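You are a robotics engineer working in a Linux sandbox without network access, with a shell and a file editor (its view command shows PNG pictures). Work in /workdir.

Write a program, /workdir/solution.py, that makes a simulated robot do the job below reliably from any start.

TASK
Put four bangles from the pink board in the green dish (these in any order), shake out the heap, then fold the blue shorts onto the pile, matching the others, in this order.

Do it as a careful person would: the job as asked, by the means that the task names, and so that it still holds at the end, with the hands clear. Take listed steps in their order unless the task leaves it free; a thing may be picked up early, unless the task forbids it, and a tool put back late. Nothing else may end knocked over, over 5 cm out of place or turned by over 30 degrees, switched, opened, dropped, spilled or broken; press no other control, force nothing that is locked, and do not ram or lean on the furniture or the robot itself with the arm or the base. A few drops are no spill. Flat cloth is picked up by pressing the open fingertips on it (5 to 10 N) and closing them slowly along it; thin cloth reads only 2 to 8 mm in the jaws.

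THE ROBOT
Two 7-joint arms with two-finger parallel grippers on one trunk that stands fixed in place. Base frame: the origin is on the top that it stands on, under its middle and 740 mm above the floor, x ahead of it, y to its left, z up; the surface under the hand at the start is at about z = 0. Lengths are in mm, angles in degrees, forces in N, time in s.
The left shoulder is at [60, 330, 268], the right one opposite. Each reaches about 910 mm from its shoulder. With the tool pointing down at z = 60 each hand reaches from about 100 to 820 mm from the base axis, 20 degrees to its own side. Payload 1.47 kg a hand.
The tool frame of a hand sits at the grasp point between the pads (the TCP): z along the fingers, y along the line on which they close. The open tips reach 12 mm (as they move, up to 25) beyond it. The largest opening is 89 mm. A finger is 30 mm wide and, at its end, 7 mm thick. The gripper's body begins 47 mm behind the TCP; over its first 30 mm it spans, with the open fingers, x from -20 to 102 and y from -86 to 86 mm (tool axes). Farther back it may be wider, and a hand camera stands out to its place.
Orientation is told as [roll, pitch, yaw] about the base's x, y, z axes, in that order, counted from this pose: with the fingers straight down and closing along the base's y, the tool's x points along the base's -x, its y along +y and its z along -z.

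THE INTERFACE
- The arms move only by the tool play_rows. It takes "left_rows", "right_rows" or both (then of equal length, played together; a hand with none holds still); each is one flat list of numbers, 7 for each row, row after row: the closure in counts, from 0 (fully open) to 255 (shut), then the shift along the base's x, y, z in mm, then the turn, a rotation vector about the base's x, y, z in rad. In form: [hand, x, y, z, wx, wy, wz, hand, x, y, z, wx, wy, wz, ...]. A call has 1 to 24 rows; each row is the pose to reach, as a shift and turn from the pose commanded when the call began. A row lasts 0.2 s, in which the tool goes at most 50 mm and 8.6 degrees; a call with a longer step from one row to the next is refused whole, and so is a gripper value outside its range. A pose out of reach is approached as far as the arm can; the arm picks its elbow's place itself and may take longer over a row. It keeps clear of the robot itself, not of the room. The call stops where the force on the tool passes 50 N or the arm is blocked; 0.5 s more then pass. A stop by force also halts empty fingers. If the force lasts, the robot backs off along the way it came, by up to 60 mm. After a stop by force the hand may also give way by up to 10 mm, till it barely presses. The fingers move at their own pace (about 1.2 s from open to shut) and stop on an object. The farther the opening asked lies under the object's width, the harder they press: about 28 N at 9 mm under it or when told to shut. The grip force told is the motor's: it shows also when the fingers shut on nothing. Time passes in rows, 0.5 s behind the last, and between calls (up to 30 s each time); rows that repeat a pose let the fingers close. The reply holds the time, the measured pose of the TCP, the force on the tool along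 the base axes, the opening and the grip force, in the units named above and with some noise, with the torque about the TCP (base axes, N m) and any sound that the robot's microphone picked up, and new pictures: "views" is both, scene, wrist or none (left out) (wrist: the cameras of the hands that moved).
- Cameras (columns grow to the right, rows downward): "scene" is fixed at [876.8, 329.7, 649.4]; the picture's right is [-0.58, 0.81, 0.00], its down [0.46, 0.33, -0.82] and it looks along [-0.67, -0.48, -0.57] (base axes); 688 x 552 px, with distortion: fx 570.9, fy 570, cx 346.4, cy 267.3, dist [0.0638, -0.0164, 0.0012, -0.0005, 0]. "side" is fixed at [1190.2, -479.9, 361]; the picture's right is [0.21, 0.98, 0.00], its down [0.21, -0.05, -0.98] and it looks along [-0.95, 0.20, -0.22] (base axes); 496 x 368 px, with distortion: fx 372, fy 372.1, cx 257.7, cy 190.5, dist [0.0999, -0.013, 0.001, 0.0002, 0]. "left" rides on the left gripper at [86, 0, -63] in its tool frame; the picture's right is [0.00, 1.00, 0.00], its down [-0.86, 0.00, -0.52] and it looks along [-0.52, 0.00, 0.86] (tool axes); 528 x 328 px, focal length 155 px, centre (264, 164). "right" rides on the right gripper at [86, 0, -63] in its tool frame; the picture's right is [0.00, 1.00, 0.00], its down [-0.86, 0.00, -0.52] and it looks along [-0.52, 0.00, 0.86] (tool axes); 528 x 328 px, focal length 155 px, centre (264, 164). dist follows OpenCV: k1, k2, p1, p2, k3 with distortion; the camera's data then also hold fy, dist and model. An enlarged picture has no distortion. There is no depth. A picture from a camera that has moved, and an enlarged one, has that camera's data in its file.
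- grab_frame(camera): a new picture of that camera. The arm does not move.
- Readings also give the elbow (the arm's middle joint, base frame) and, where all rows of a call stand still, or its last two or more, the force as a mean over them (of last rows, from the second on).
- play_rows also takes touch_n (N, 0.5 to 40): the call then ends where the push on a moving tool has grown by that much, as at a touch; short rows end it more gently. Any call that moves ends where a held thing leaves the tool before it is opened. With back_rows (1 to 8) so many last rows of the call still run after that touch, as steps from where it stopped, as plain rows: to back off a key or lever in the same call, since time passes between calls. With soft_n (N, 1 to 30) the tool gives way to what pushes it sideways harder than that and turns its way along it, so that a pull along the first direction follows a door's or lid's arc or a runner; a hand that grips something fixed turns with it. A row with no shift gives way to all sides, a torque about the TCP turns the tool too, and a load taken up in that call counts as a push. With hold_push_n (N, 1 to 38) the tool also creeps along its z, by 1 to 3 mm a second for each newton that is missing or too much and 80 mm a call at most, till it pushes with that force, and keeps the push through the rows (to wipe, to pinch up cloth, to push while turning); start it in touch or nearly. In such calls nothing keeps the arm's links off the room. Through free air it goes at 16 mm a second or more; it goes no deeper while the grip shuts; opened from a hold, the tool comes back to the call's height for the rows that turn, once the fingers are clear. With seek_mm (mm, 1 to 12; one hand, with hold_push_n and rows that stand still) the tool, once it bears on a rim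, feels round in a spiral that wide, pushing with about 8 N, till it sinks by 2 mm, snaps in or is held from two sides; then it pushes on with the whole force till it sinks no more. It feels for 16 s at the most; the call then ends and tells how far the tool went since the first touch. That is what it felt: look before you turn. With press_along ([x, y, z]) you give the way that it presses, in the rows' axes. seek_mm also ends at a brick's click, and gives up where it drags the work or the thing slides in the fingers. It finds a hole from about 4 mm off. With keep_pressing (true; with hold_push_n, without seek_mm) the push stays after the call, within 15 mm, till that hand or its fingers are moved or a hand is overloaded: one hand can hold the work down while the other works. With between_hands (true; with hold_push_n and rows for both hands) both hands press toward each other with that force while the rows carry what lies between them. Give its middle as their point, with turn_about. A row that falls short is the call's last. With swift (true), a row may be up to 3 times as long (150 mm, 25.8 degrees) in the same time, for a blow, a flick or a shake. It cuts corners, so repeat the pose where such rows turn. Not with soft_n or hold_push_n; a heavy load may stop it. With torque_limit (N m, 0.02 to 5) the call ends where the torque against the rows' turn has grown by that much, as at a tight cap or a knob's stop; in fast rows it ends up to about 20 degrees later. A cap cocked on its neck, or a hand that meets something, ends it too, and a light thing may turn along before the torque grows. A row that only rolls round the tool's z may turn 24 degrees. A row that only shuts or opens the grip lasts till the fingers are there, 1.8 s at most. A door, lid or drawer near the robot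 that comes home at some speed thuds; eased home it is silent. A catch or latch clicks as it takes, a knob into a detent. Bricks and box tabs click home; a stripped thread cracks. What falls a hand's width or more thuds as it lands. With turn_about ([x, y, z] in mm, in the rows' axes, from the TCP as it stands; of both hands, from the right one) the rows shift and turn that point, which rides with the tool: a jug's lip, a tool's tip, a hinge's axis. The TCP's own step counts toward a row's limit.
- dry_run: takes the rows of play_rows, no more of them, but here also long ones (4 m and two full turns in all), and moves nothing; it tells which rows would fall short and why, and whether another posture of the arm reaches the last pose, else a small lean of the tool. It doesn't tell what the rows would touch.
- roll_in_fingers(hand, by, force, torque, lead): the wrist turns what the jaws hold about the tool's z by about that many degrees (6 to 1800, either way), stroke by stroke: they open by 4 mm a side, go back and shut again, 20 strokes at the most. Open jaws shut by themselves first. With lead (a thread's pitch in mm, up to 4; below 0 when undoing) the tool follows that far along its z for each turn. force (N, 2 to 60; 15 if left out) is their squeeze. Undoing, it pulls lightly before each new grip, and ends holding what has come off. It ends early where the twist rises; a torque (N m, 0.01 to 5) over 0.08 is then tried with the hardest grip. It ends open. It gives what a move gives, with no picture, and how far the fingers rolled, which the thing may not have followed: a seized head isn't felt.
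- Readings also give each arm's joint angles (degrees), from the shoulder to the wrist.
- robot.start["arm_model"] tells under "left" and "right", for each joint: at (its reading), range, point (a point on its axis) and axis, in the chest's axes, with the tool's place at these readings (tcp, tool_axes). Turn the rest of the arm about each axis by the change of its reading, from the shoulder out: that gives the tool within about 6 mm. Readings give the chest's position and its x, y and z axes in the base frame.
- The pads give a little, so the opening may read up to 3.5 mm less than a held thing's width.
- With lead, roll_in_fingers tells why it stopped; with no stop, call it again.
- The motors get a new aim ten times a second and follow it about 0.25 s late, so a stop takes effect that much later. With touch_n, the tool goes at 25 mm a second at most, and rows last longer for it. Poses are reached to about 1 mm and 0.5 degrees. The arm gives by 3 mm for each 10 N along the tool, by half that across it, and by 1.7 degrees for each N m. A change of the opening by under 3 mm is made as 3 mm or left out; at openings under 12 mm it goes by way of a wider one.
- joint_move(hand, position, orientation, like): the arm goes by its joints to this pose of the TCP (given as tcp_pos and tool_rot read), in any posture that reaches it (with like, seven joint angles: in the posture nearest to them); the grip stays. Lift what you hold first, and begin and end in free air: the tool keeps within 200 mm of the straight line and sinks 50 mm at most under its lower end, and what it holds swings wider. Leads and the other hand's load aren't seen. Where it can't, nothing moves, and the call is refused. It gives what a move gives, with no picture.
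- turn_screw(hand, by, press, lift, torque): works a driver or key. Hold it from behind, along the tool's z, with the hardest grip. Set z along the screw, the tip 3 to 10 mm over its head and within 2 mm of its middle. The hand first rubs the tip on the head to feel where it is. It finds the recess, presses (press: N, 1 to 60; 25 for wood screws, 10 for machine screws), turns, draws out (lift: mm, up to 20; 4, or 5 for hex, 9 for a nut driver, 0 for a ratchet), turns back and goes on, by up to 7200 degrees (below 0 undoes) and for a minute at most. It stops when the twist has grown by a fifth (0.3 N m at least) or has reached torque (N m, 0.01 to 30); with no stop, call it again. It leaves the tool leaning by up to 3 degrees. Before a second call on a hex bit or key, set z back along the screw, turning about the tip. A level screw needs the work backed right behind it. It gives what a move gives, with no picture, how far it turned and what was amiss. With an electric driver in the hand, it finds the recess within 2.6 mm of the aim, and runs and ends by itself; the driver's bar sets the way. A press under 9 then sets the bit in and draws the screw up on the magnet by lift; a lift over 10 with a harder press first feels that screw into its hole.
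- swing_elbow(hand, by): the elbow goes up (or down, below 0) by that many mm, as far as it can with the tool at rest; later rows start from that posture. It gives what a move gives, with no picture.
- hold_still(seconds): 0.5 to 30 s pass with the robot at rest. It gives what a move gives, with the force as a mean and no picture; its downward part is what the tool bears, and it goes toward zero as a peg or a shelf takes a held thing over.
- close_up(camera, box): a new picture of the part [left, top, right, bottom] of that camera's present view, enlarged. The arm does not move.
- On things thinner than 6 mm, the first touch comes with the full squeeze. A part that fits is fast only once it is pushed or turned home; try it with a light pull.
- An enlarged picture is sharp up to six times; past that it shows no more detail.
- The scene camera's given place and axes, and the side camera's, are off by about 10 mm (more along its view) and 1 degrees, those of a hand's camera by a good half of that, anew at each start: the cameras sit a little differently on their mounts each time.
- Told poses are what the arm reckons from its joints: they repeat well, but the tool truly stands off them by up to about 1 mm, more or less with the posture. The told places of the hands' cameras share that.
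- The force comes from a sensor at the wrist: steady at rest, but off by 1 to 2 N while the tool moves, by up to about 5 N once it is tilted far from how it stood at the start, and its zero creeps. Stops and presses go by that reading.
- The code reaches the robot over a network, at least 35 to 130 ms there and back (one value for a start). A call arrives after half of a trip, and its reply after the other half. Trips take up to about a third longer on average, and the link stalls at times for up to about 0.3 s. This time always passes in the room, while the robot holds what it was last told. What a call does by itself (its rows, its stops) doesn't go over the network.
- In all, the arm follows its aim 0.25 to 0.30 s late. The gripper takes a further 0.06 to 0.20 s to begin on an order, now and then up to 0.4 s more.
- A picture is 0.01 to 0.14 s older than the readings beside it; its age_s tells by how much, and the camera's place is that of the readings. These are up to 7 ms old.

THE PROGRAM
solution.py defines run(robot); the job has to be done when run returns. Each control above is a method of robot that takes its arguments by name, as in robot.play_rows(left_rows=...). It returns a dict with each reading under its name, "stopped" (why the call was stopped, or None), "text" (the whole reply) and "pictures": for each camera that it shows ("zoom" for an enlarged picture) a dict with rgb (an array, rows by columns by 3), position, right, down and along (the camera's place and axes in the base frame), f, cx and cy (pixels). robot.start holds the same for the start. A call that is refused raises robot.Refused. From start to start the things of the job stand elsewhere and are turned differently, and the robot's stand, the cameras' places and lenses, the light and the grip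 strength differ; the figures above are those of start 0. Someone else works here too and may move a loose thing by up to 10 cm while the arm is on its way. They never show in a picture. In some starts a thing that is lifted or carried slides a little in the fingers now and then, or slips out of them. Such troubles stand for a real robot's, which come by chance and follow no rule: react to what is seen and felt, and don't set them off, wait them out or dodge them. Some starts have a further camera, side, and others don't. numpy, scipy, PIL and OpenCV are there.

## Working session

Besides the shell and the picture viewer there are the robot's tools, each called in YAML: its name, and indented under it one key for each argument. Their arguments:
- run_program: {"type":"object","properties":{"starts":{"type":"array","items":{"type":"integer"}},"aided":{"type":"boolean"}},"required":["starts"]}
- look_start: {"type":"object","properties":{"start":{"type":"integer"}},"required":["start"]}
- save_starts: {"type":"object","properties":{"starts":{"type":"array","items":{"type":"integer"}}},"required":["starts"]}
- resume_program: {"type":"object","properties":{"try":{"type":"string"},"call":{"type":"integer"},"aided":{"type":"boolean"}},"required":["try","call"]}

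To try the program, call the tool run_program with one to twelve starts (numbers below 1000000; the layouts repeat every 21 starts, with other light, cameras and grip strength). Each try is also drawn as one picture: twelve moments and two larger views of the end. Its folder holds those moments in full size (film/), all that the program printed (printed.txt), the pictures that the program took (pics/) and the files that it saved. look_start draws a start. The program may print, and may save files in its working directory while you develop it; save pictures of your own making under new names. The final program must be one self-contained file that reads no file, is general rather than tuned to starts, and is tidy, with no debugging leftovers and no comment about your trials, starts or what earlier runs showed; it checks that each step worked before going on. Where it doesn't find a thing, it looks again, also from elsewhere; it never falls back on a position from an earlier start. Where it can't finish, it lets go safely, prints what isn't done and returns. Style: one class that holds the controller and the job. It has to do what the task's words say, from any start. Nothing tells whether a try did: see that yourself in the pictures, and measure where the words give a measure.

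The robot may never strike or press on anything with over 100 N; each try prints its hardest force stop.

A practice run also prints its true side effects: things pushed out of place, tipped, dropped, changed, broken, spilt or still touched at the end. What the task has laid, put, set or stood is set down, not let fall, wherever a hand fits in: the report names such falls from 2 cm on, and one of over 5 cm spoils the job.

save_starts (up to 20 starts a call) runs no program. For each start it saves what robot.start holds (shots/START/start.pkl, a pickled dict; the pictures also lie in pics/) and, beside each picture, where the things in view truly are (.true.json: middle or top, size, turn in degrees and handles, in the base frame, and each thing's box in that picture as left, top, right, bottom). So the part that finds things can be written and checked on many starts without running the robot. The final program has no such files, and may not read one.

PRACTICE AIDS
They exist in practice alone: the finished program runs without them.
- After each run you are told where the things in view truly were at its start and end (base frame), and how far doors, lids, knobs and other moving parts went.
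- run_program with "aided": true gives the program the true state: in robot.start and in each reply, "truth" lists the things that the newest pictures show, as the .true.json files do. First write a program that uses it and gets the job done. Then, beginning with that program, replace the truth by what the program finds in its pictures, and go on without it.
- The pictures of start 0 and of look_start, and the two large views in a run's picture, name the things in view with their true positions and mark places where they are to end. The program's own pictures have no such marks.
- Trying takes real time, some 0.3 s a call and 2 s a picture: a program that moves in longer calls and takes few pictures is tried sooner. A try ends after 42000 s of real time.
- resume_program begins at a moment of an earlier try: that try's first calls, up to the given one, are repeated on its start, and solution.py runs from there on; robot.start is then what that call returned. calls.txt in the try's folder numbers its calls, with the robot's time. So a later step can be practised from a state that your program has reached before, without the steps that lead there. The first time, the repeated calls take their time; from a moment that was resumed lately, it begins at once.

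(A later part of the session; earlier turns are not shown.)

run_program:
  starts: [2,3,8,11,14,18,5,7,9,10,15,16]
  aided: true

```text
start 2: the program ran to its end; ended at 355 s after 213 calls; force stops 0; side effects: none; picture: runs/050_start2/film.png
truly, at the start (base frame, mm): bangle middle [571.0, -136.0, 15.0], turned -28.0 degrees; keep dish top [486.0, -1.0, 10.0], turned 91.0 degrees; bangle middle [531.0, -223.0, 15.0], turned -89.0 degrees; bangle middle [472.0, -364.0, 9.0], turned -30.0 degrees; bangle middle [439.0, -139.0, 15.0], turned -89.0 degrees; blue denim shorts middle [248.0, -807.0, 33.0], its own corners (two of the hem, then the upper outer ends) [[186.0, -879.0, 1.0], [300.0, -845.0, 1.0], [296.0, -778.0, 3.0], [117.0, -763.0, 6.0]], the middle of its top edge [272.0, -704.0, 1.0], 24% lying open; green dish middle [486.0, -1.0, 19.0], turned 91.0 degrees; pink board middle [335.0, -92.0, 3.0], turned 91.0 degrees; folded cream shorts middle [249.0, -86.0, 34.0], turned 92.0 degrees; folded black shorts middle [259.0, -83.0, 15.0], turned 89.0 degrees
truly, at the end (base frame, mm): bangle middle [517.0, 31.0, 19.0], turned -128.0 degrees; keep dish top [486.0, -1.0, 10.0], turned 91.0 degrees; bangle middle [456.0, 31.0, 19.0], turned -25.0 degrees; bangle middle [519.0, -31.0, 19.0], turned -92.0 degrees; bangle middle [456.0, -32.0, 19.0], turned -27.0 degrees; blue denim shorts middle [257.0, -108.0, 58.0], its own corners (two of the hem, then the upper outer ends) [[162.0, -8.0, 75.0], [194.0, 15.0, 45.0], [130.0, -43.0, 105.0], [131.0, -97.0, 48.0]], the middle of its top edge [116.0, -216.0, 67.0], 29% lying open; folded cream shorts middle [249.0, -86.0, 34.0], turned 92.0 degrees; folded black shorts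 middle [259.0, -83.0, 15.0], turned 89.0 degrees; yellow wide plug middle [340.0, 355.0, 6.0], turned 90.0 degrees; yellow small plug middle [341.0, 295.0, 6.0], turned 90.0 degrees; white small plug middle [339.0, 409.0, 6.0], turned 90.0 degrees; pink board middle [335.0, -93.0, 3.0], turned 91.0 degrees; white wide plug middle [340.0, 469.0, 6.0], turned 90.0 degrees; yellow lead middle [459.0, 325.0, 2.0]; white lead middle [460.0, 439.0, 2.0]
truly, parts that move: pink mailer left front ear turns from 90 (shut) to 0 (open) degrees: -0 at the start, -0 to -0 on the way, -0 at the end; pink mailer front wall turns from 90 (shut) to 0 (open) degrees: 0 at the start, 0 to 0 on the way, 0 at the end; pink mailer right front ear turns from 90 (shut) to 0 (open) degrees: -0 at the start, -0 to -0 on the way, -0 at the end

start 3: the program ran to its end; ended at 182 s after 130 calls; force stops 0; side effects: none; picture: runs/050_start3/film.png
truly, at the start (base frame, mm): bangle middle [527.0, -122.0, 15.0], turned 119.0 degrees; keep dish top [482.0, 121.0, 10.0], turned 87.0 degrees; bangle middle [543.0, -23.0, 15.0], turned 15.0 degrees; bangle middle [427.0, -14.0, 15.0], turned -93.0 degrees; bangle middle [426.0, -96.0, 15.0], turned -93.0 degrees; blue denim shorts middle [143.0, -727.0, 33.0], its own corners (two of the hem, then the upper outer ends) [[99.0, -812.0, 2.0], [201.0, -752.0, 1.0], [182.0, -689.0, 3.0], [5.0, -715.0, 6.0]], the middle of its top edge [142.0, -622.0, 1.0], 24% lying open; green dish middle [482.0, 121.0, 19.0], turned 87.0 degrees; pink board middle [326.0, 40.0, 3.0], turned 87.0 degrees; folded cream shorts middle [241.0, 52.0, 34.0], turned 88.0 degrees; folded black shorts middle [249.0, 50.0, 15.0], turned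 85.0 degrees
truly, at the end (base frame, mm): bangle middle [516.0, 151.0, 19.0], turned 164.0 degrees; keep dish top [482.0, 121.0, 10.0], turned 87.0 degrees; bangle middle [454.0, 154.0, 19.0], turned 16.0 degrees; bangle middle [512.0, 89.0, 19.0], turned -51.0 degrees; bangle middle [449.0, 92.0, 19.0], turned 117.0 degrees; blue denim shorts middle [286.0, -232.0, 19.0], its own corners (two of the hem, then the upper outer ends) [[342.0, -134.0, 6.0], [555.0, -93.0, 14.0], [180.0, -206.0, 1.0], [149.0, -480.0, 1.0]], the middle of its top edge [208.0, -316.0, 2.0], 41% lying open; folded cream shorts middle [241.0, 52.0, 34.0], turned 88.0 degrees; pink board middle [326.0, 40.0, 3.0], turned 87.0 degrees; green dish middle [482.0, 121.0, 19.0], turned 87.0 degrees; folded black shorts middle [249.0, 50.0, 15.0], turned 85.0 degrees; yellow small plug middle [341.0, 395.0, 6.0], turned 90.0 degrees; yellow lead middle [459.0, 425.0, 2.0]; yellow wide plug middle [340.0, 455.0, 6.0], turned 90.0 degrees

start 8: the program ran to its end; ended at 203 s after 150 calls; force stops 0; side effects: denim shorts is still touched; picture: runs/050_start8/film.png
truly, at the start (base frame, mm): bangle middle [426.0, -56.0, 15.0], turned -84.0 degrees; keep dish top [459.0, 86.0, 10.0], turned 96.0 degrees; bangle middle [517.0, -38.0, 15.0], turned -74.0 degrees; bangle middle [544.0, -143.0, 15.0], turned 36.0 degrees; bangle middle [395.0, -342.0, 9.0], turned -135.0 degrees; blue denim shorts middle [107.0, -794.0, 33.0], its own corners (two of the hem, then the upper outer ends) [[29.0, -850.0, 1.0], [147.0, -843.0, 1.0], [159.0, -777.0, 3.0], [-11.0, -721.0, 6.0]], the middle of its top edge [153.0, -700.0, 1.0], 24% lying open; folded cream shorts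 middle [232.0, -22.0, 34.0], turned 98.0 degrees; folded black shorts middle [240.0, -19.0, 15.0], turned 95.0 degrees; pink board middle [318.0, -20.0, 3.0], turned 96.0 degrees; green dish middle [459.0, 86.0, 19.0], turned 96.0 degrees
truly, at the end (base frame, mm): bangle middle [487.0, 123.0, 19.0], turned -73.0 degrees; keep dish top [459.0, 86.0, 10.0], turned 96.0 degrees; bangle middle [424.0, 115.0, 19.0], turned -83.0 degrees; bangle middle [495.0, 60.0, 19.0], turned 38.0 degrees; bangle middle [432.0, 53.0, 19.0], turned -132.0 degrees; blue denim shorts middle [429.0, -428.0, 308.0], its own corners (two of the hem, then the upper outer ends) [[373.0, -398.0, 180.0], [425.0, -521.0, 2.0], [382.0, -313.0, 294.0], [434.0, -412.0, 614.0]], the middle of its top edge [400.0, -367.0, 456.0], 14% lying open; pink board middle [318.0, -20.0, 3.0], turned 96.0 degrees; folded cream shorts middle [232.0, -22.0, 34.0], turned 98.0 degrees; folded black shorts middle [240.0, -19.0, 15.0], turned 95.0 degrees; green dish middle [459.0, 86.0, 19.0], turned 96.0 degrees

start 11: the program ran to its end; ended at 313 s after 194 calls; force stops 0; side effects: none; picture: runs/050_start11/film.png
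truly, at the start (base frame, mm): bangle middle [462.0, -340.0, 9.0], turned 117.0 degrees; keep dish top [461.0, 50.0, 10.0], turned 93.0 degrees; bangle middle [547.0, -88.0, 15.0], turned -128.0 degrees; bangle middle [421.0, -91.0, 15.0], turned -87.0 degrees; bangle middle [550.0, -183.0, 15.0], turned -141.0 degrees; blue denim shorts middle [230.0, -821.0, 33.0], its own corners (two of the hem, then the upper outer ends) [[180.0, -903.0, 1.0], [286.0, -851.0, 1.0], [272.0, -786.0, 3.0], [93.0, -800.0, 6.0]], the middle of its top edge [236.0, -717.0, 1.0], 24% lying open; folded cream shorts middle [229.0, -47.0, 34.0], turned 95.0 degrees; pink board middle [315.0, -49.0, 3.0], turned 93.0 degrees; green dish middle [461.0, 50.0, 19.0], turned 93.0 degrees; folded black shorts middle [237.0, -41.0, 15.0], turned 92.0 degrees
truly, at the end (base frame, mm): bangle middle [491.0, 86.0, 19.0], turned -133.0 degrees; keep dish top [461.0, 50.0, 10.0], turned 93.0 degrees; bangle middle [429.0, 81.0, 19.0], turned -131.0 degrees; bangle middle [496.0, 23.0, 19.0], turned -137.0 degrees; bangle middle [432.0, 19.0, 19.0], turned 115.0 degrees; blue denim shorts middle [244.0, -69.0, 56.0], its own corners (two of the hem, then the upper outer ends) [[167.0, 78.0, 70.0], [183.0, 53.0, 45.0], [115.0, -10.0, 75.0], [86.0, -43.0, 51.0]], the middle of its top edge [110.0, -188.0, 62.0], 29% lying open; folded cream shorts middle [229.0, -47.0, 34.0], turned 95.0 degrees; folded black shorts middle [237.0, -41.0, 15.0], turned 92.0 degrees; yellow wide plug middle [340.0, 355.0, 6.0], turned 90.0 degrees; yellow small plug middle [341.0, 295.0, 6.0], turned 90.0 degrees; white small plug middle [339.0, 409.0, 6.0], turned 90.0 degrees; white wide plug middle [340.0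, 469.0, 6.0], turned 90.0 degrees; yellow lead middle [459.0, 325.0, 2.0]; pink board middle [315.0, -49.0, 3.0], turned 93.0 degrees; white lead middle [460.0, 439.0, 2.0]; wiring chart middle [93.0, 623.0, 172.0], turned 89.0 degrees
truly, parts that move: pink mailer front wall turns from 90 (shut) to 0 (open) degrees: 0 at the start, 0 to 0 on the way, 0 at the end; pink mailer left front ear turns from 90 (shut) to 0 (open) degrees: -0 at the start, -0 to -0 on the way, -0 at the end; pink mailer right front ear turns from 90 (shut) to 0 (open) degrees: -0 at the start, -0 to -0 on the way, -0 at the end

start 14: the program ran to its end; ended at 295 s after 194 calls; force stops 0; side effects: none; picture: runs/050_start14/film.png
truly, at the start (base frame, mm): bangle middle [415.0, -108.0, 15.0], turned -94.0 degrees; keep dish top [472.0, 26.0, 10.0], turned 86.0 degrees; bangle middle [448.0, -338.0, 9.0], turned -88.0 degrees; bangle middle [544.0, -106.0, 15.0], turned 93.0 degrees; bangle middle [542.0, -221.0, 14.0], turned 32.0 degrees; blue denim shorts middle [122.0, -752.0, 33.0], its own corners (two of the hem, then the upper outer ends) [[52.0, -817.0, 1.0], [168.0, -797.0, 1.0], [173.0, -730.0, 3.0], [-2.0, -693.0, 6.0]], the middle of its top edge [158.0, -654.0, 1.0], 24% lying open; folded cream shorts middle [230.0, -41.0, 34.0], turned 87.0 degrees; folded black shorts middle [238.0, -43.0, 15.0], turned 85.0 degrees; pink board middle [315.0, -54.0, 3.0], turned 86.0 degrees; green dish middle [472.0, 26.0, 19.0], turned 86.0 degrees
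truly, at the end (base frame, mm): bangle middle [505.0, 55.0, 19.0], turned -135.0 degrees; keep dish top [472.0, 26.0, 10.0], turned 86.0 degrees; bangle middle [444.0, 59.0, 19.0], turned 95.0 degrees; bangle middle [502.0, -7.0, 19.0], turned 30.0 degrees; bangle middle [440.0, -4.0, 19.0], turned -87.0 degrees; blue denim shorts middle [243.0, -59.0, 57.0], its own corners (two of the hem, then the upper outer ends) [[188.0, 100.0, 56.0], [217.0, 69.0, 45.0], [134.0, 0.0, 107.0], [114.0, -35.0, 50.0]], the middle of its top edge [99.0, -166.0, 63.0], 29% lying open; folded cream shorts middle [230.0, -41.0, 34.0], turned 87.0 degrees; folded black shorts middle [238.0, -43.0, 15.0], turned 85.0 degrees; yellow wide plug middle [340.0, 355.0, 6.0], turned 90.0 degrees; yellow small plug middle [341.0, 295.0, 6.0], turned 90.0 degrees; white small plug middle [339.0, 409.0, 6.0], turned 90.0 degrees; yellow lead middle [459.0, 325.0, 2.0]; white wide plug middle [340.0, 469.0, 6.0], turned 90.0 degrees; pink board middle [315.0, -54.0, 3.0], turned 86.0 degrees; white lead middle [460.0, 439.0, 2.0]
truly, parts that move: pink mailer front wall turns from 90 (shut) to 0 (open) degrees: 0 at the start, 0 to 0 on the way, 0 at the end; pink mailer left front ear turns from 90 (shut) to 0 (open) degrees: -0 at the start, -0 to -0 on the way, -0 at the end; pink mailer right front ear turns from 90 (shut) to 0 (open) degrees: -0 at the start, -0 to -0 on the way, -0 at the end

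start 18: the program ran to its end; ended at 354 s after 216 calls; force stops 0; side effects: none; picture: runs/050_start18/film.png
truly, at the start (base frame, mm): bangle middle [539.0, -202.0, 15.0], turned -90.0 degrees; keep dish top [497.0, 21.0, 10.0], turned 90.0 degrees; bangle middle [534.0, -119.0, 15.0], turned -90.0 degrees; bangle middle [443.0, -331.0, 9.0], turned 77.0 degrees; bangle middle [448.0, -116.0, 15.0], turned -90.0 degrees; blue denim shorts middle [151.0, -845.0, 33.0], its own corners (two of the hem, then the upper outer ends) [[59.0, -872.0, 1.0], [173.0, -905.0, 1.0], [206.0, -847.0, 3.0], [65.0, -737.0, 6.0]], the middle of its top edge [227.0, -772.0, 1.0], 24% lying open; folded cream shorts middle [259.0, -59.0, 34.0], turned 91.0 degrees; folded black shorts middle [269.0, -58.0, 15.0], turned 88.0 degrees; pink board middle [345.0, -67.0, 3.0], turned 90.0 degrees; green dish middle [497.0, 21.0, 19.0], turned 90.0 degrees
truly, at the end (base frame, mm): bangle middle [532.0, 54.0, 19.0], turned -93.0 degrees; keep dish top [497.0, 21.0, 10.0], turned 90.0 degrees; bangle middle [467.0, 53.0, 19.0], turned -85.0 degrees; bangle middle [530.0, -9.0, 19.0], turned -85.0 degrees; bangle middle [468.0, -8.0, 19.0], turned 84.0 degrees; blue denim shorts middle [270.0, -79.0, 57.0], its own corners (two of the hem, then the upper outer ends) [[187.0, 60.0, 74.0], [214.0, 57.0, 45.0], [137.0, -18.0, 92.0], [186.0, -69.0, 45.0]], the middle of its top edge [122.0, -187.0, 63.0], 29% lying open; folded cream shorts middle [259.0, -60.0, 34.0], turned 91.0 degrees; folded black shorts middle [269.0, -58.0, 15.0], turned 88.0 degrees; yellow wide plug middle [340.0, 355.0, 6.0], turned 90.0 degrees; yellow small plug middle [341.0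, 295.0, 6.0], turned 90.0 degrees; white small plug middle [339.0, 409.0, 6.0], turned 90.0 degrees; pink board middle [345.0, -67.0, 3.0], turned 90.0 degrees; yellow lead middle [459.0, 325.0, 2.0]; white wide plug middle [340.0, 469.0, 6.0], turned 90.0 degrees; white lead middle [460.0, 439.0, 2.0]
truly, parts that move: pink mailer front wall turns from 90 (shut) to 0 (open) degrees: 0 at the start, 0 to 0 on the way, 0 at the end; pink mailer left front ear turns from 90 (shut) to 0 (open) degrees: -0 at the start, -0 to -0 on the way, -0 at the end; pink mailer right front ear turns from 90 (shut) to 0 (open) degrees: -0 at the start, -0 to -0 on the way, -0 at the end

start 5: the program ran to its end; ended at 347 s after 214 calls; force stops 0; side effects: none; picture: runs/050_start5/film.png
truly, at the start (base frame, mm): bangle middle [516.0, 38.0, 15.0], turned -89.0 degrees; keep dish top [477.0, 178.0, 10.0], turned 91.0 degrees; bangle middle [522.0, -45.0, 15.0], turned -89.0 degrees; bangle middle [401.0, -269.0, 9.0], turned 169.0 degrees; bangle middle [430.0, 39.0, 15.0], turned -89.0 degrees; blue denim shorts middle [173.0, -789.0, 27.0], its own corners (two of the hem, then the upper outer ends) [[86.0, -826.0, -1.0], [205.0, -830.0, -14.0], [229.0, -781.0, 3.0], [72.0, -692.0, 6.0]], the middle of its top edge [237.0, -703.0, 1.0], 23% lying open; folded cream shorts middle [240.0, 92.0, 34.0], turned 92.0 degrees; pink board middle [326.0, 86.0, 3.0], turned 91.0 degrees; folded black shorts middle [249.0, 95.0, 15.0], turned 89.0 degrees; green dish middle [477.0, 178.0, 19.0], turned 91.0 degrees
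truly, at the end (base frame, mm): bangle middle [508.0, 211.0, 19.0], turned -89.0 degrees; keep dish top [477.0, 178.0, 10.0], turned 91.0 degrees; bangle middle [444.0, 209.0, 19.0], turned -85.0 degrees; bangle middle [509.0, 148.0, 19.0], turned -88.0 degrees; bangle middle [446.0, 147.0, 19.0], turned 172.0 degrees; blue denim shorts middle [250.0, 66.0, 59.0], its own corners (two of the hem, then the upper outer ends) [[157.0, 196.0, 73.0], [196.0, 212.0, 49.0], [133.0, 121.0, 116.0], [135.0, 77.0, 50.0]], the middle of its top edge [107.0, -41.0, 73.0], 28% lying open; folded cream shorts middle [240.0, 92.0, 34.0], turned 92.0 degrees; folded black shorts middle [249.0, 95.0, 15.0], turned 89.0 degrees; yellow small plug middle [341.0, 395.0, 6.0], turned 90.0 degrees; yellow wide plug middle [340.0, 455.0, 6.0], turned 90.0 degrees; pink board middle [326.0, 86.0, 3.0], turned 91.0 degrees; yellow lead middle [459.0, 425.0, 2.0]; white small plug middle [339.0, 509.0, 6.0], turned 90.0 degrees; green dish middle [477.0, 178.0, 19.0], turned 91.0 degrees; white wide plug middle [340.0, 569.0, 6.0], turned 90.0 degrees
truly, parts that move: pink mailer front wall turns from 90 (shut) to 0 (open) degrees: 0 at the start, 0 to 0 on the way, 0 at the end; pink mailer right front ear turns from 90 (shut) to 0 (open) degrees: -0 at the start, -0 to -0 on the way, -0 at the end; pink mailer left front ear turns from 90 (shut) to 0 (open) degrees: -0 at the start, -0 to -0 on the way, -0 at the end; pink mailer right outer wall turns from 90 (shut) to 0 (open) degrees: 0 at the start, 0 to 0 on the way, 0 at the end; pink mailer left inner wall turns from 90 (shut) to 0 (open) degrees: 0 at the start, 0 to 0 on the way, 0 at the end; pink mailer left wall top turns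 from 90 (shut) to 0 (open) degrees: 0 at the start, 0 to 0 on the way, 0 at the end; pink mailer left outer wall turns from 90 (shut) to 0 (open) degrees: 0 at the start, 0 to 0 on the way, 0 at the end

start 7: the program ran to its end; ended at 321 s after 212 calls; force stops 0; side effects: none; picture: runs/050_start7/film.png
truly, at the start (base frame, mm): bangle middle [428.0, -74.0, 15.0], turned -92.0 degrees; keep dish top [480.0, 144.0, 10.0], turned 88.0 degrees; bangle middle [536.0, -79.0, 15.0], turned 91.0 degrees; bangle middle [427.0, 8.0, 15.0], turned -92.0 degrees; bangle middle [526.0, 16.0, 15.0], turned -70.0 degrees; blue denim shorts middle [166.0, -776.0, 30.0], its own corners (two of the hem, then the upper outer ends) [[79.0, -813.0, 2.0], [196.0, -830.0, -5.0], [221.0, -770.0, 3.0], [67.0, -679.0, 6.0]], the middle of its top edge [232.0, -693.0, 1.0], 24% lying open; green dish middle [480.0, 144.0, 19.0], turned 88.0 degrees; pink board middle [325.0, 60.0, 3.0], turned 88.0 degrees; folded cream shorts middle [240.0, 70.0, 34.0], turned 89.0 degrees; folded black shorts middle [249.0, 70.0, 15.0], turned 87.0 degrees
truly, at the end (base frame, mm): bangle middle [514.0, 173.0, 19.0], turned -71.0 degrees; keep dish top [480.0, 144.0, 10.0], turned 88.0 degrees; bangle middle [451.0, 175.0, 19.0], turned -105.0 degrees; bangle middle [512.0, 111.0, 19.0], turned -48.0 degrees; bangle middle [449.0, 114.0, 19.0], turned 92.0 degrees; blue denim shorts middle [254.0, 38.0, 58.0], its own corners (two of the hem, then the upper outer ends) [[183.0, 181.0, 63.0], [203.0, 185.0, 45.0], [119.0, 95.0, 92.0], [110.0, 81.0, 50.0]], the middle of its top edge [104.0, -65.0, 75.0], 28% lying open; folded cream shorts middle [240.0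, 70.0, 34.0], turned 89.0 degrees; folded black shorts middle [249.0, 70.0, 15.0], turned 87.0 degrees; yellow small plug middle [341.0, 395.0, 6.0], turned 90.0 degrees; yellow wide plug middle [340.0, 455.0, 6.0], turned 90.0 degrees; pink board middle [325.0, 60.0, 3.0], turned 88.0 degrees; yellow lead middle [459.0, 425.0, 2.0]; white small plug middle [339.0, 509.0, 6.0], turned 90.0 degrees; green dish middle [480.0, 144.0, 19.0], turned 88.0 degrees; white wide plug middle [340.0, 569.0, 6.0], turned 90.0 degrees
truly, parts that move: pink mailer front wall turns from 90 (shut) to 0 (open) degrees: 0 at the start, 0 to 0 on the way, 0 at the end; pink mailer left front ear turns from 90 (shut) to 0 (open) degrees: -0 at the start, -0 to -0 on the way, -0 at the end; pink mailer right front ear turns from 90 (shut) to 0 (open) degrees: -0 at the start, -0 to -0 on the way, -0 at the end

start 9: the program ran to its end; ended at 488 s after 285 calls; force stops 0; side effects: none; picture: runs/050_start9/film.png
truly, at the start (base frame, mm): bangle middle [518.0, -243.0, 9.0], turned 116.0 degrees; keep dish top [462.0, 159.0, 10.0], turned 94.0 degrees; bangle middle [425.0, 18.0, 15.0], turned -86.0 degrees; bangle middle [550.0, -99.0, 13.0], turned -110.0 degrees; bangle middle [511.0, 22.0, 15.0], turned -86.0 degrees; blue denim shorts middle [197.0, -739.0, 33.0], its own corners (two of the hem, then the upper outer ends) [[130.0, -808.0, 2.0], [245.0, -780.0, 1.0], [246.0, -714.0, 3.0], [69.0, -688.0, 6.0]], the middle of its top edge [226.0, -639.0, 1.0], 24% lying open; folded cream shorts middle [232.0, 58.0, 34.0], turned 96.0 degrees; folded black shorts middle [240.0, 63.0, 15.0], turned 93.0 degrees; pink board middle [318.0,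 58.0, 3.0], turned 94.0 degrees; green dish middle [462.0, 159.0, 19.0], turned 94.0 degrees
truly, at the end (base frame, mm): bangle middle [492.0, 195.0, 19.0], turned -84.0 degrees; keep dish top [462.0, 159.0, 10.0], turned 94.0 degrees; bangle middle [429.0, 189.0, 19.0], turned -84.0 degrees; bangle middle [497.0, 133.0, 19.0], turned -106.0 degrees; bangle middle [435.0, 127.0, 19.0], turned 115.0 degrees; blue denim shorts middle [248.0, 47.0, 54.0], its own corners (two of the hem, then the upper outer ends) [[174.0, 203.0, 52.0], [141.0, 187.0, 55.0], [104.0, 79.0, 50.0], [112.0, 66.0, 59.0]], the middle of its top edge [120.0, -95.0, 72.0], 31% lying open; folded cream shorts middle [232.0, 58.0, 34.0], turned 96.0 degrees; folded black shorts middle [240.0, 63.0, 15.0], turned 93.0 degrees; yellow small plug middle [341.0, 395.0, 6.0], turned 90.0 degrees; yellow wide plug middle [340.0, 455.0, 6.0], turned 90.0 degrees; pink board middle [318.0, 58.0, 3.0], turned 94.0 degrees; yellow lead middle [459.0, 425.0, 2.0]; white small plug middle [339.0, 509.0, 6.0], turned 90.0 degrees; green dish middle [462.0, 159.0, 19.0], turned 94.0 degrees; white wide plug middle [340.0, 569.0, 6.0], turned 90.0 degrees
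truly, parts that move: pink mailer front wall turns from 90 (shut) to 0 (open) degrees: 0 at the start, 0 to 0 on the way, 0 at the end; pink mailer right front ear turns from 90 (shut) to 0 (open) degrees: -0 at the start, -0 to -0 on the way, -0 at the end; pink mailer left front ear turns from 90 (shut) to 0 (open) degrees: -0 at the start, -0 to -0 on the way, -0 at the end; pink mailer left outer wall turns from 90 (shut) to 0 (open) degrees: 0 at the start, 0 to 0 on the way, 0 at the end; pink mailer left inner wall turns from 90 (shut) to 0 (open) degrees: 0 at the start, 0 to 0 on the way, 0 at the end

start 10: the program ran to its end; ended at 1256 s after 775 calls; force stops 0; side effects: none; picture: runs/050_start10/film.png
truly, at the start (base frame, mm): bangle middle [412.0, -311.0, 9.0], turned -72.0 degrees; keep dish top [497.0, 123.0, 10.0], turned 89.0 degrees; bangle middle [447.0, -14.0, 15.0], turned -91.0 degrees; bangle middle [537.0, -101.0, 15.0], turned -91.0 degrees; bangle middle [546.0, -4.0, 15.0], turned 18.0 degrees; blue denim shorts middle [196.0, -817.0, 30.0], its own corners (two of the hem, then the upper outer ends) [[136.0, -885.0, -12.0], [248.0, -853.0, 1.0], [243.0, -786.0, 3.0], [64.0, -775.0, 6.0]], the middle of its top edge [218.0, -713.0, 1.0], 24% lying open; folded cream shorts middle [258.0, 44.0, 34.0], turned 90.0 degrees; folded black shorts middle [268.0, 45.0, 15.0], turned 88.0 degrees; pink board middle [344.0, 35.0, 3.0], turned 89.0 degrees; green dish middle [497.0, 123.0, 19.0], turned 89.0 degrees
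truly, at the end (base frame, mm): bangle middle [531.0, 154.0, 19.0], turned 17.0 degrees; keep dish top [497.0, 123.0, 10.0], turned 89.0 degrees; bangle middle [468.0, 155.0, 19.0], turned -89.0 degrees; bangle middle [530.0, 93.0, 19.0], turned -88.0 degrees; bangle middle [467.0, 93.0, 19.0], turned -68.0 degrees; blue denim shorts middle [252.0, -481.0, 18.0], its own corners (two of the hem, then the upper outer ends) [[444.0, -335.0, 13.0], [-40.0, -698.0, 12.0], [188.0, -411.0, 1.0], [465.0, -364.0, 12.0]], the middle of its top edge [332.0, -340.0, 2.0], 48% lying open; yellow small plug middle [341.0, 345.0, 6.0], turned 90.0 degrees; yellow wide plug middle [340.0, 405.0, 6.0], turned 90.0 degrees; white small plug middle [339.0, 459.0, 6.0], turned 90.0 degrees; yellow lead middle [459.0, 375.0, 2.0]; white wide plug middle [340.0, 519.0, 6.0], turned 90.0 degrees; white lead middle [460.0, 489.0, 2.0]

start 15: the program ran to its end; ended at 746 s after 439 calls; force stops 0; side effects: none; picture: runs/050_start15/film.png
truly, at the start (base frame, mm): bangle middle [551.0, -183.0, 15.0], turned -119.0 degrees; keep dish top [475.0, 39.0, 10.0], turned 91.0 degrees; bangle middle [479.0, -325.0, 9.0], turned 141.0 degrees; bangle middle [515.0, -100.0, 15.0], turned -89.0 degrees; bangle middle [429.0, -100.0, 15.0], turned -89.0 degrees; blue denim shorts middle [214.0, -847.0, 32.0], its own corners (two of the hem, then the upper outer ends) [[151.0, -919.0, 2.0], [265.0, -885.0, 1.0], [262.0, -819.0, 3.0], [84.0, -802.0, 6.0]], the middle of its top edge [239.0, -745.0, 1.0], 24% lying open; green dish middle [475.0, 39.0, 19.0], turned 91.0 degrees; pink board middle [324.0, -53.0, 3.0], turned 91.0 degrees; folded cream shorts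 middle [239.0, -47.0, 34.0], turned 92.0 degrees; folded black shorts middle [248.0, -44.0, 15.0], turned 89.0 degrees
truly, at the end (base frame, mm): bangle middle [506.0, 71.0, 19.0], turned -87.0 degrees; keep dish top [475.0, 39.0, 10.0], turned 91.0 degrees; bangle middle [442.0, 70.0, 19.0], turned -83.0 degrees; bangle middle [506.0, 8.0, 19.0], turned -122.0 degrees; bangle middle [443.0, 8.0, 19.0], turned 141.0 degrees; blue denim shorts middle [248.0, -60.0, 56.0], its own corners (two of the hem, then the upper outer ends) [[189.0, 104.0, 54.0], [175.0, 81.0, 69.0], [94.0, -41.0, 43.0], [107.0, -8.0, 62.0]], the middle of its top edge [110.0, -178.0, 69.0], 31% lying open; folded cream shorts middle [239.0, -47.0, 34.0], turned 92.0 degrees; folded black shorts middle [248.0, -44.0, 15.0], turned 89.0 degrees; yellow wide plug middle [340.0, 355.0, 6.0], turned 90.0 degrees; yellow small plug middle [341.0, 295.0, 6.0], turned 90.0 degrees; white small plug middle [339.0, 409.0, 6.0], turned 90.0 degrees; white wide plug middle [340.0, 469.0, 6.0], turned 90.0 degrees; yellow lead middle [459.0, 325.0, 2.0]; pink board middle [325.0, -53.0, 3.0], turned 91.0 degrees; white lead middle [460.0, 439.0, 2.0]

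start 16: the program ran to its end; ended at 378 s after 228 calls; force stops 0; side effects: none; picture: runs/050_start16/film.png
truly, at the start (base frame, mm): bangle middle [429.0, 38.0, 15.0], turned -86.0 degrees; keep dish top [467.0, 179.0, 10.0], turned 94.0 degrees; bangle middle [515.0, 42.0, 15.0], turned -86.0 degrees; bangle middle [413.0, -258.0, 9.0], turned 119.0 degrees; bangle middle [557.0, -37.0, 15.0], turned -143.0 degrees; blue denim shorts middle [230.0, -715.0, 33.0], its own corners (two of the hem, then the upper outer ends) [[137.0, -740.0, 1.0], [250.0, -775.0, 1.0], [285.0, -718.0, 3.0], [146.0, -605.0, 6.0]], the middle of its top edge [307.0, -644.0, 1.0], 24% lying open; green dish middle [467.0, 179.0, 19.0], turned 94.0 degrees; pink board middle [322.0, 78.0, 3.0], turned 94.0 degrees; folded cream shorts middle [236.0, 80.0, 34.0], turned 95.0 degrees; folded black shorts middle [244.0, 84.0, 15.0], turned 93.0 degrees
truly, at the end (base frame, mm): bangle middle [496.0, 214.0, 19.0], turned -86.0 degrees; keep dish top [467.0, 179.0, 10.0], turned 94.0 degrees; bangle middle [433.0, 209.0, 19.0], turned -84.0 degrees; bangle middle [501.0, 153.0, 19.0], turned -144.0 degrees; bangle middle [438.0, 147.0, 19.0], turned 121.0 degrees; blue denim shorts middle [246.0, 66.0, 56.0], its own corners (two of the hem, then the upper outer ends) [[161.0, 205.0, 75.0], [195.0, 197.0, 45.0], [106.0, 106.0, 84.0], [96.0, 98.0, 54.0]], the middle of its top edge [109.0, -65.0, 62.0], 29% lying open; folded cream shorts middle [236.0, 80.0, 34.0], turned 95.0 degrees; folded black shorts middle [244.0, 84.0, 15.0], turned 93.0 degrees; yellow small plug middle [341.0, 395.0, 6.0], turned 90.0 degrees; yellow wide plug middle [340.0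, 455.0, 6.0], turned 90.0 degrees; pink board middle [322.0, 78.0, 3.0], turned 94.0 degrees; yellow lead middle [459.0, 425.0, 2.0]; white small plug middle [339.0, 509.0, 6.0], turned 90.0 degrees; green dish middle [467.0, 179.0, 19.0], turned 94.0 degrees; white wide plug middle [340.0, 569.0, 6.0], turned 90.0 degrees
```

```bash
cd /workdir && ls runs | tail -5 && wc -l src/job.py
```

```text
050_start3
050_start5
050_start7
050_start8
050_start9
1078 src/job.py
```

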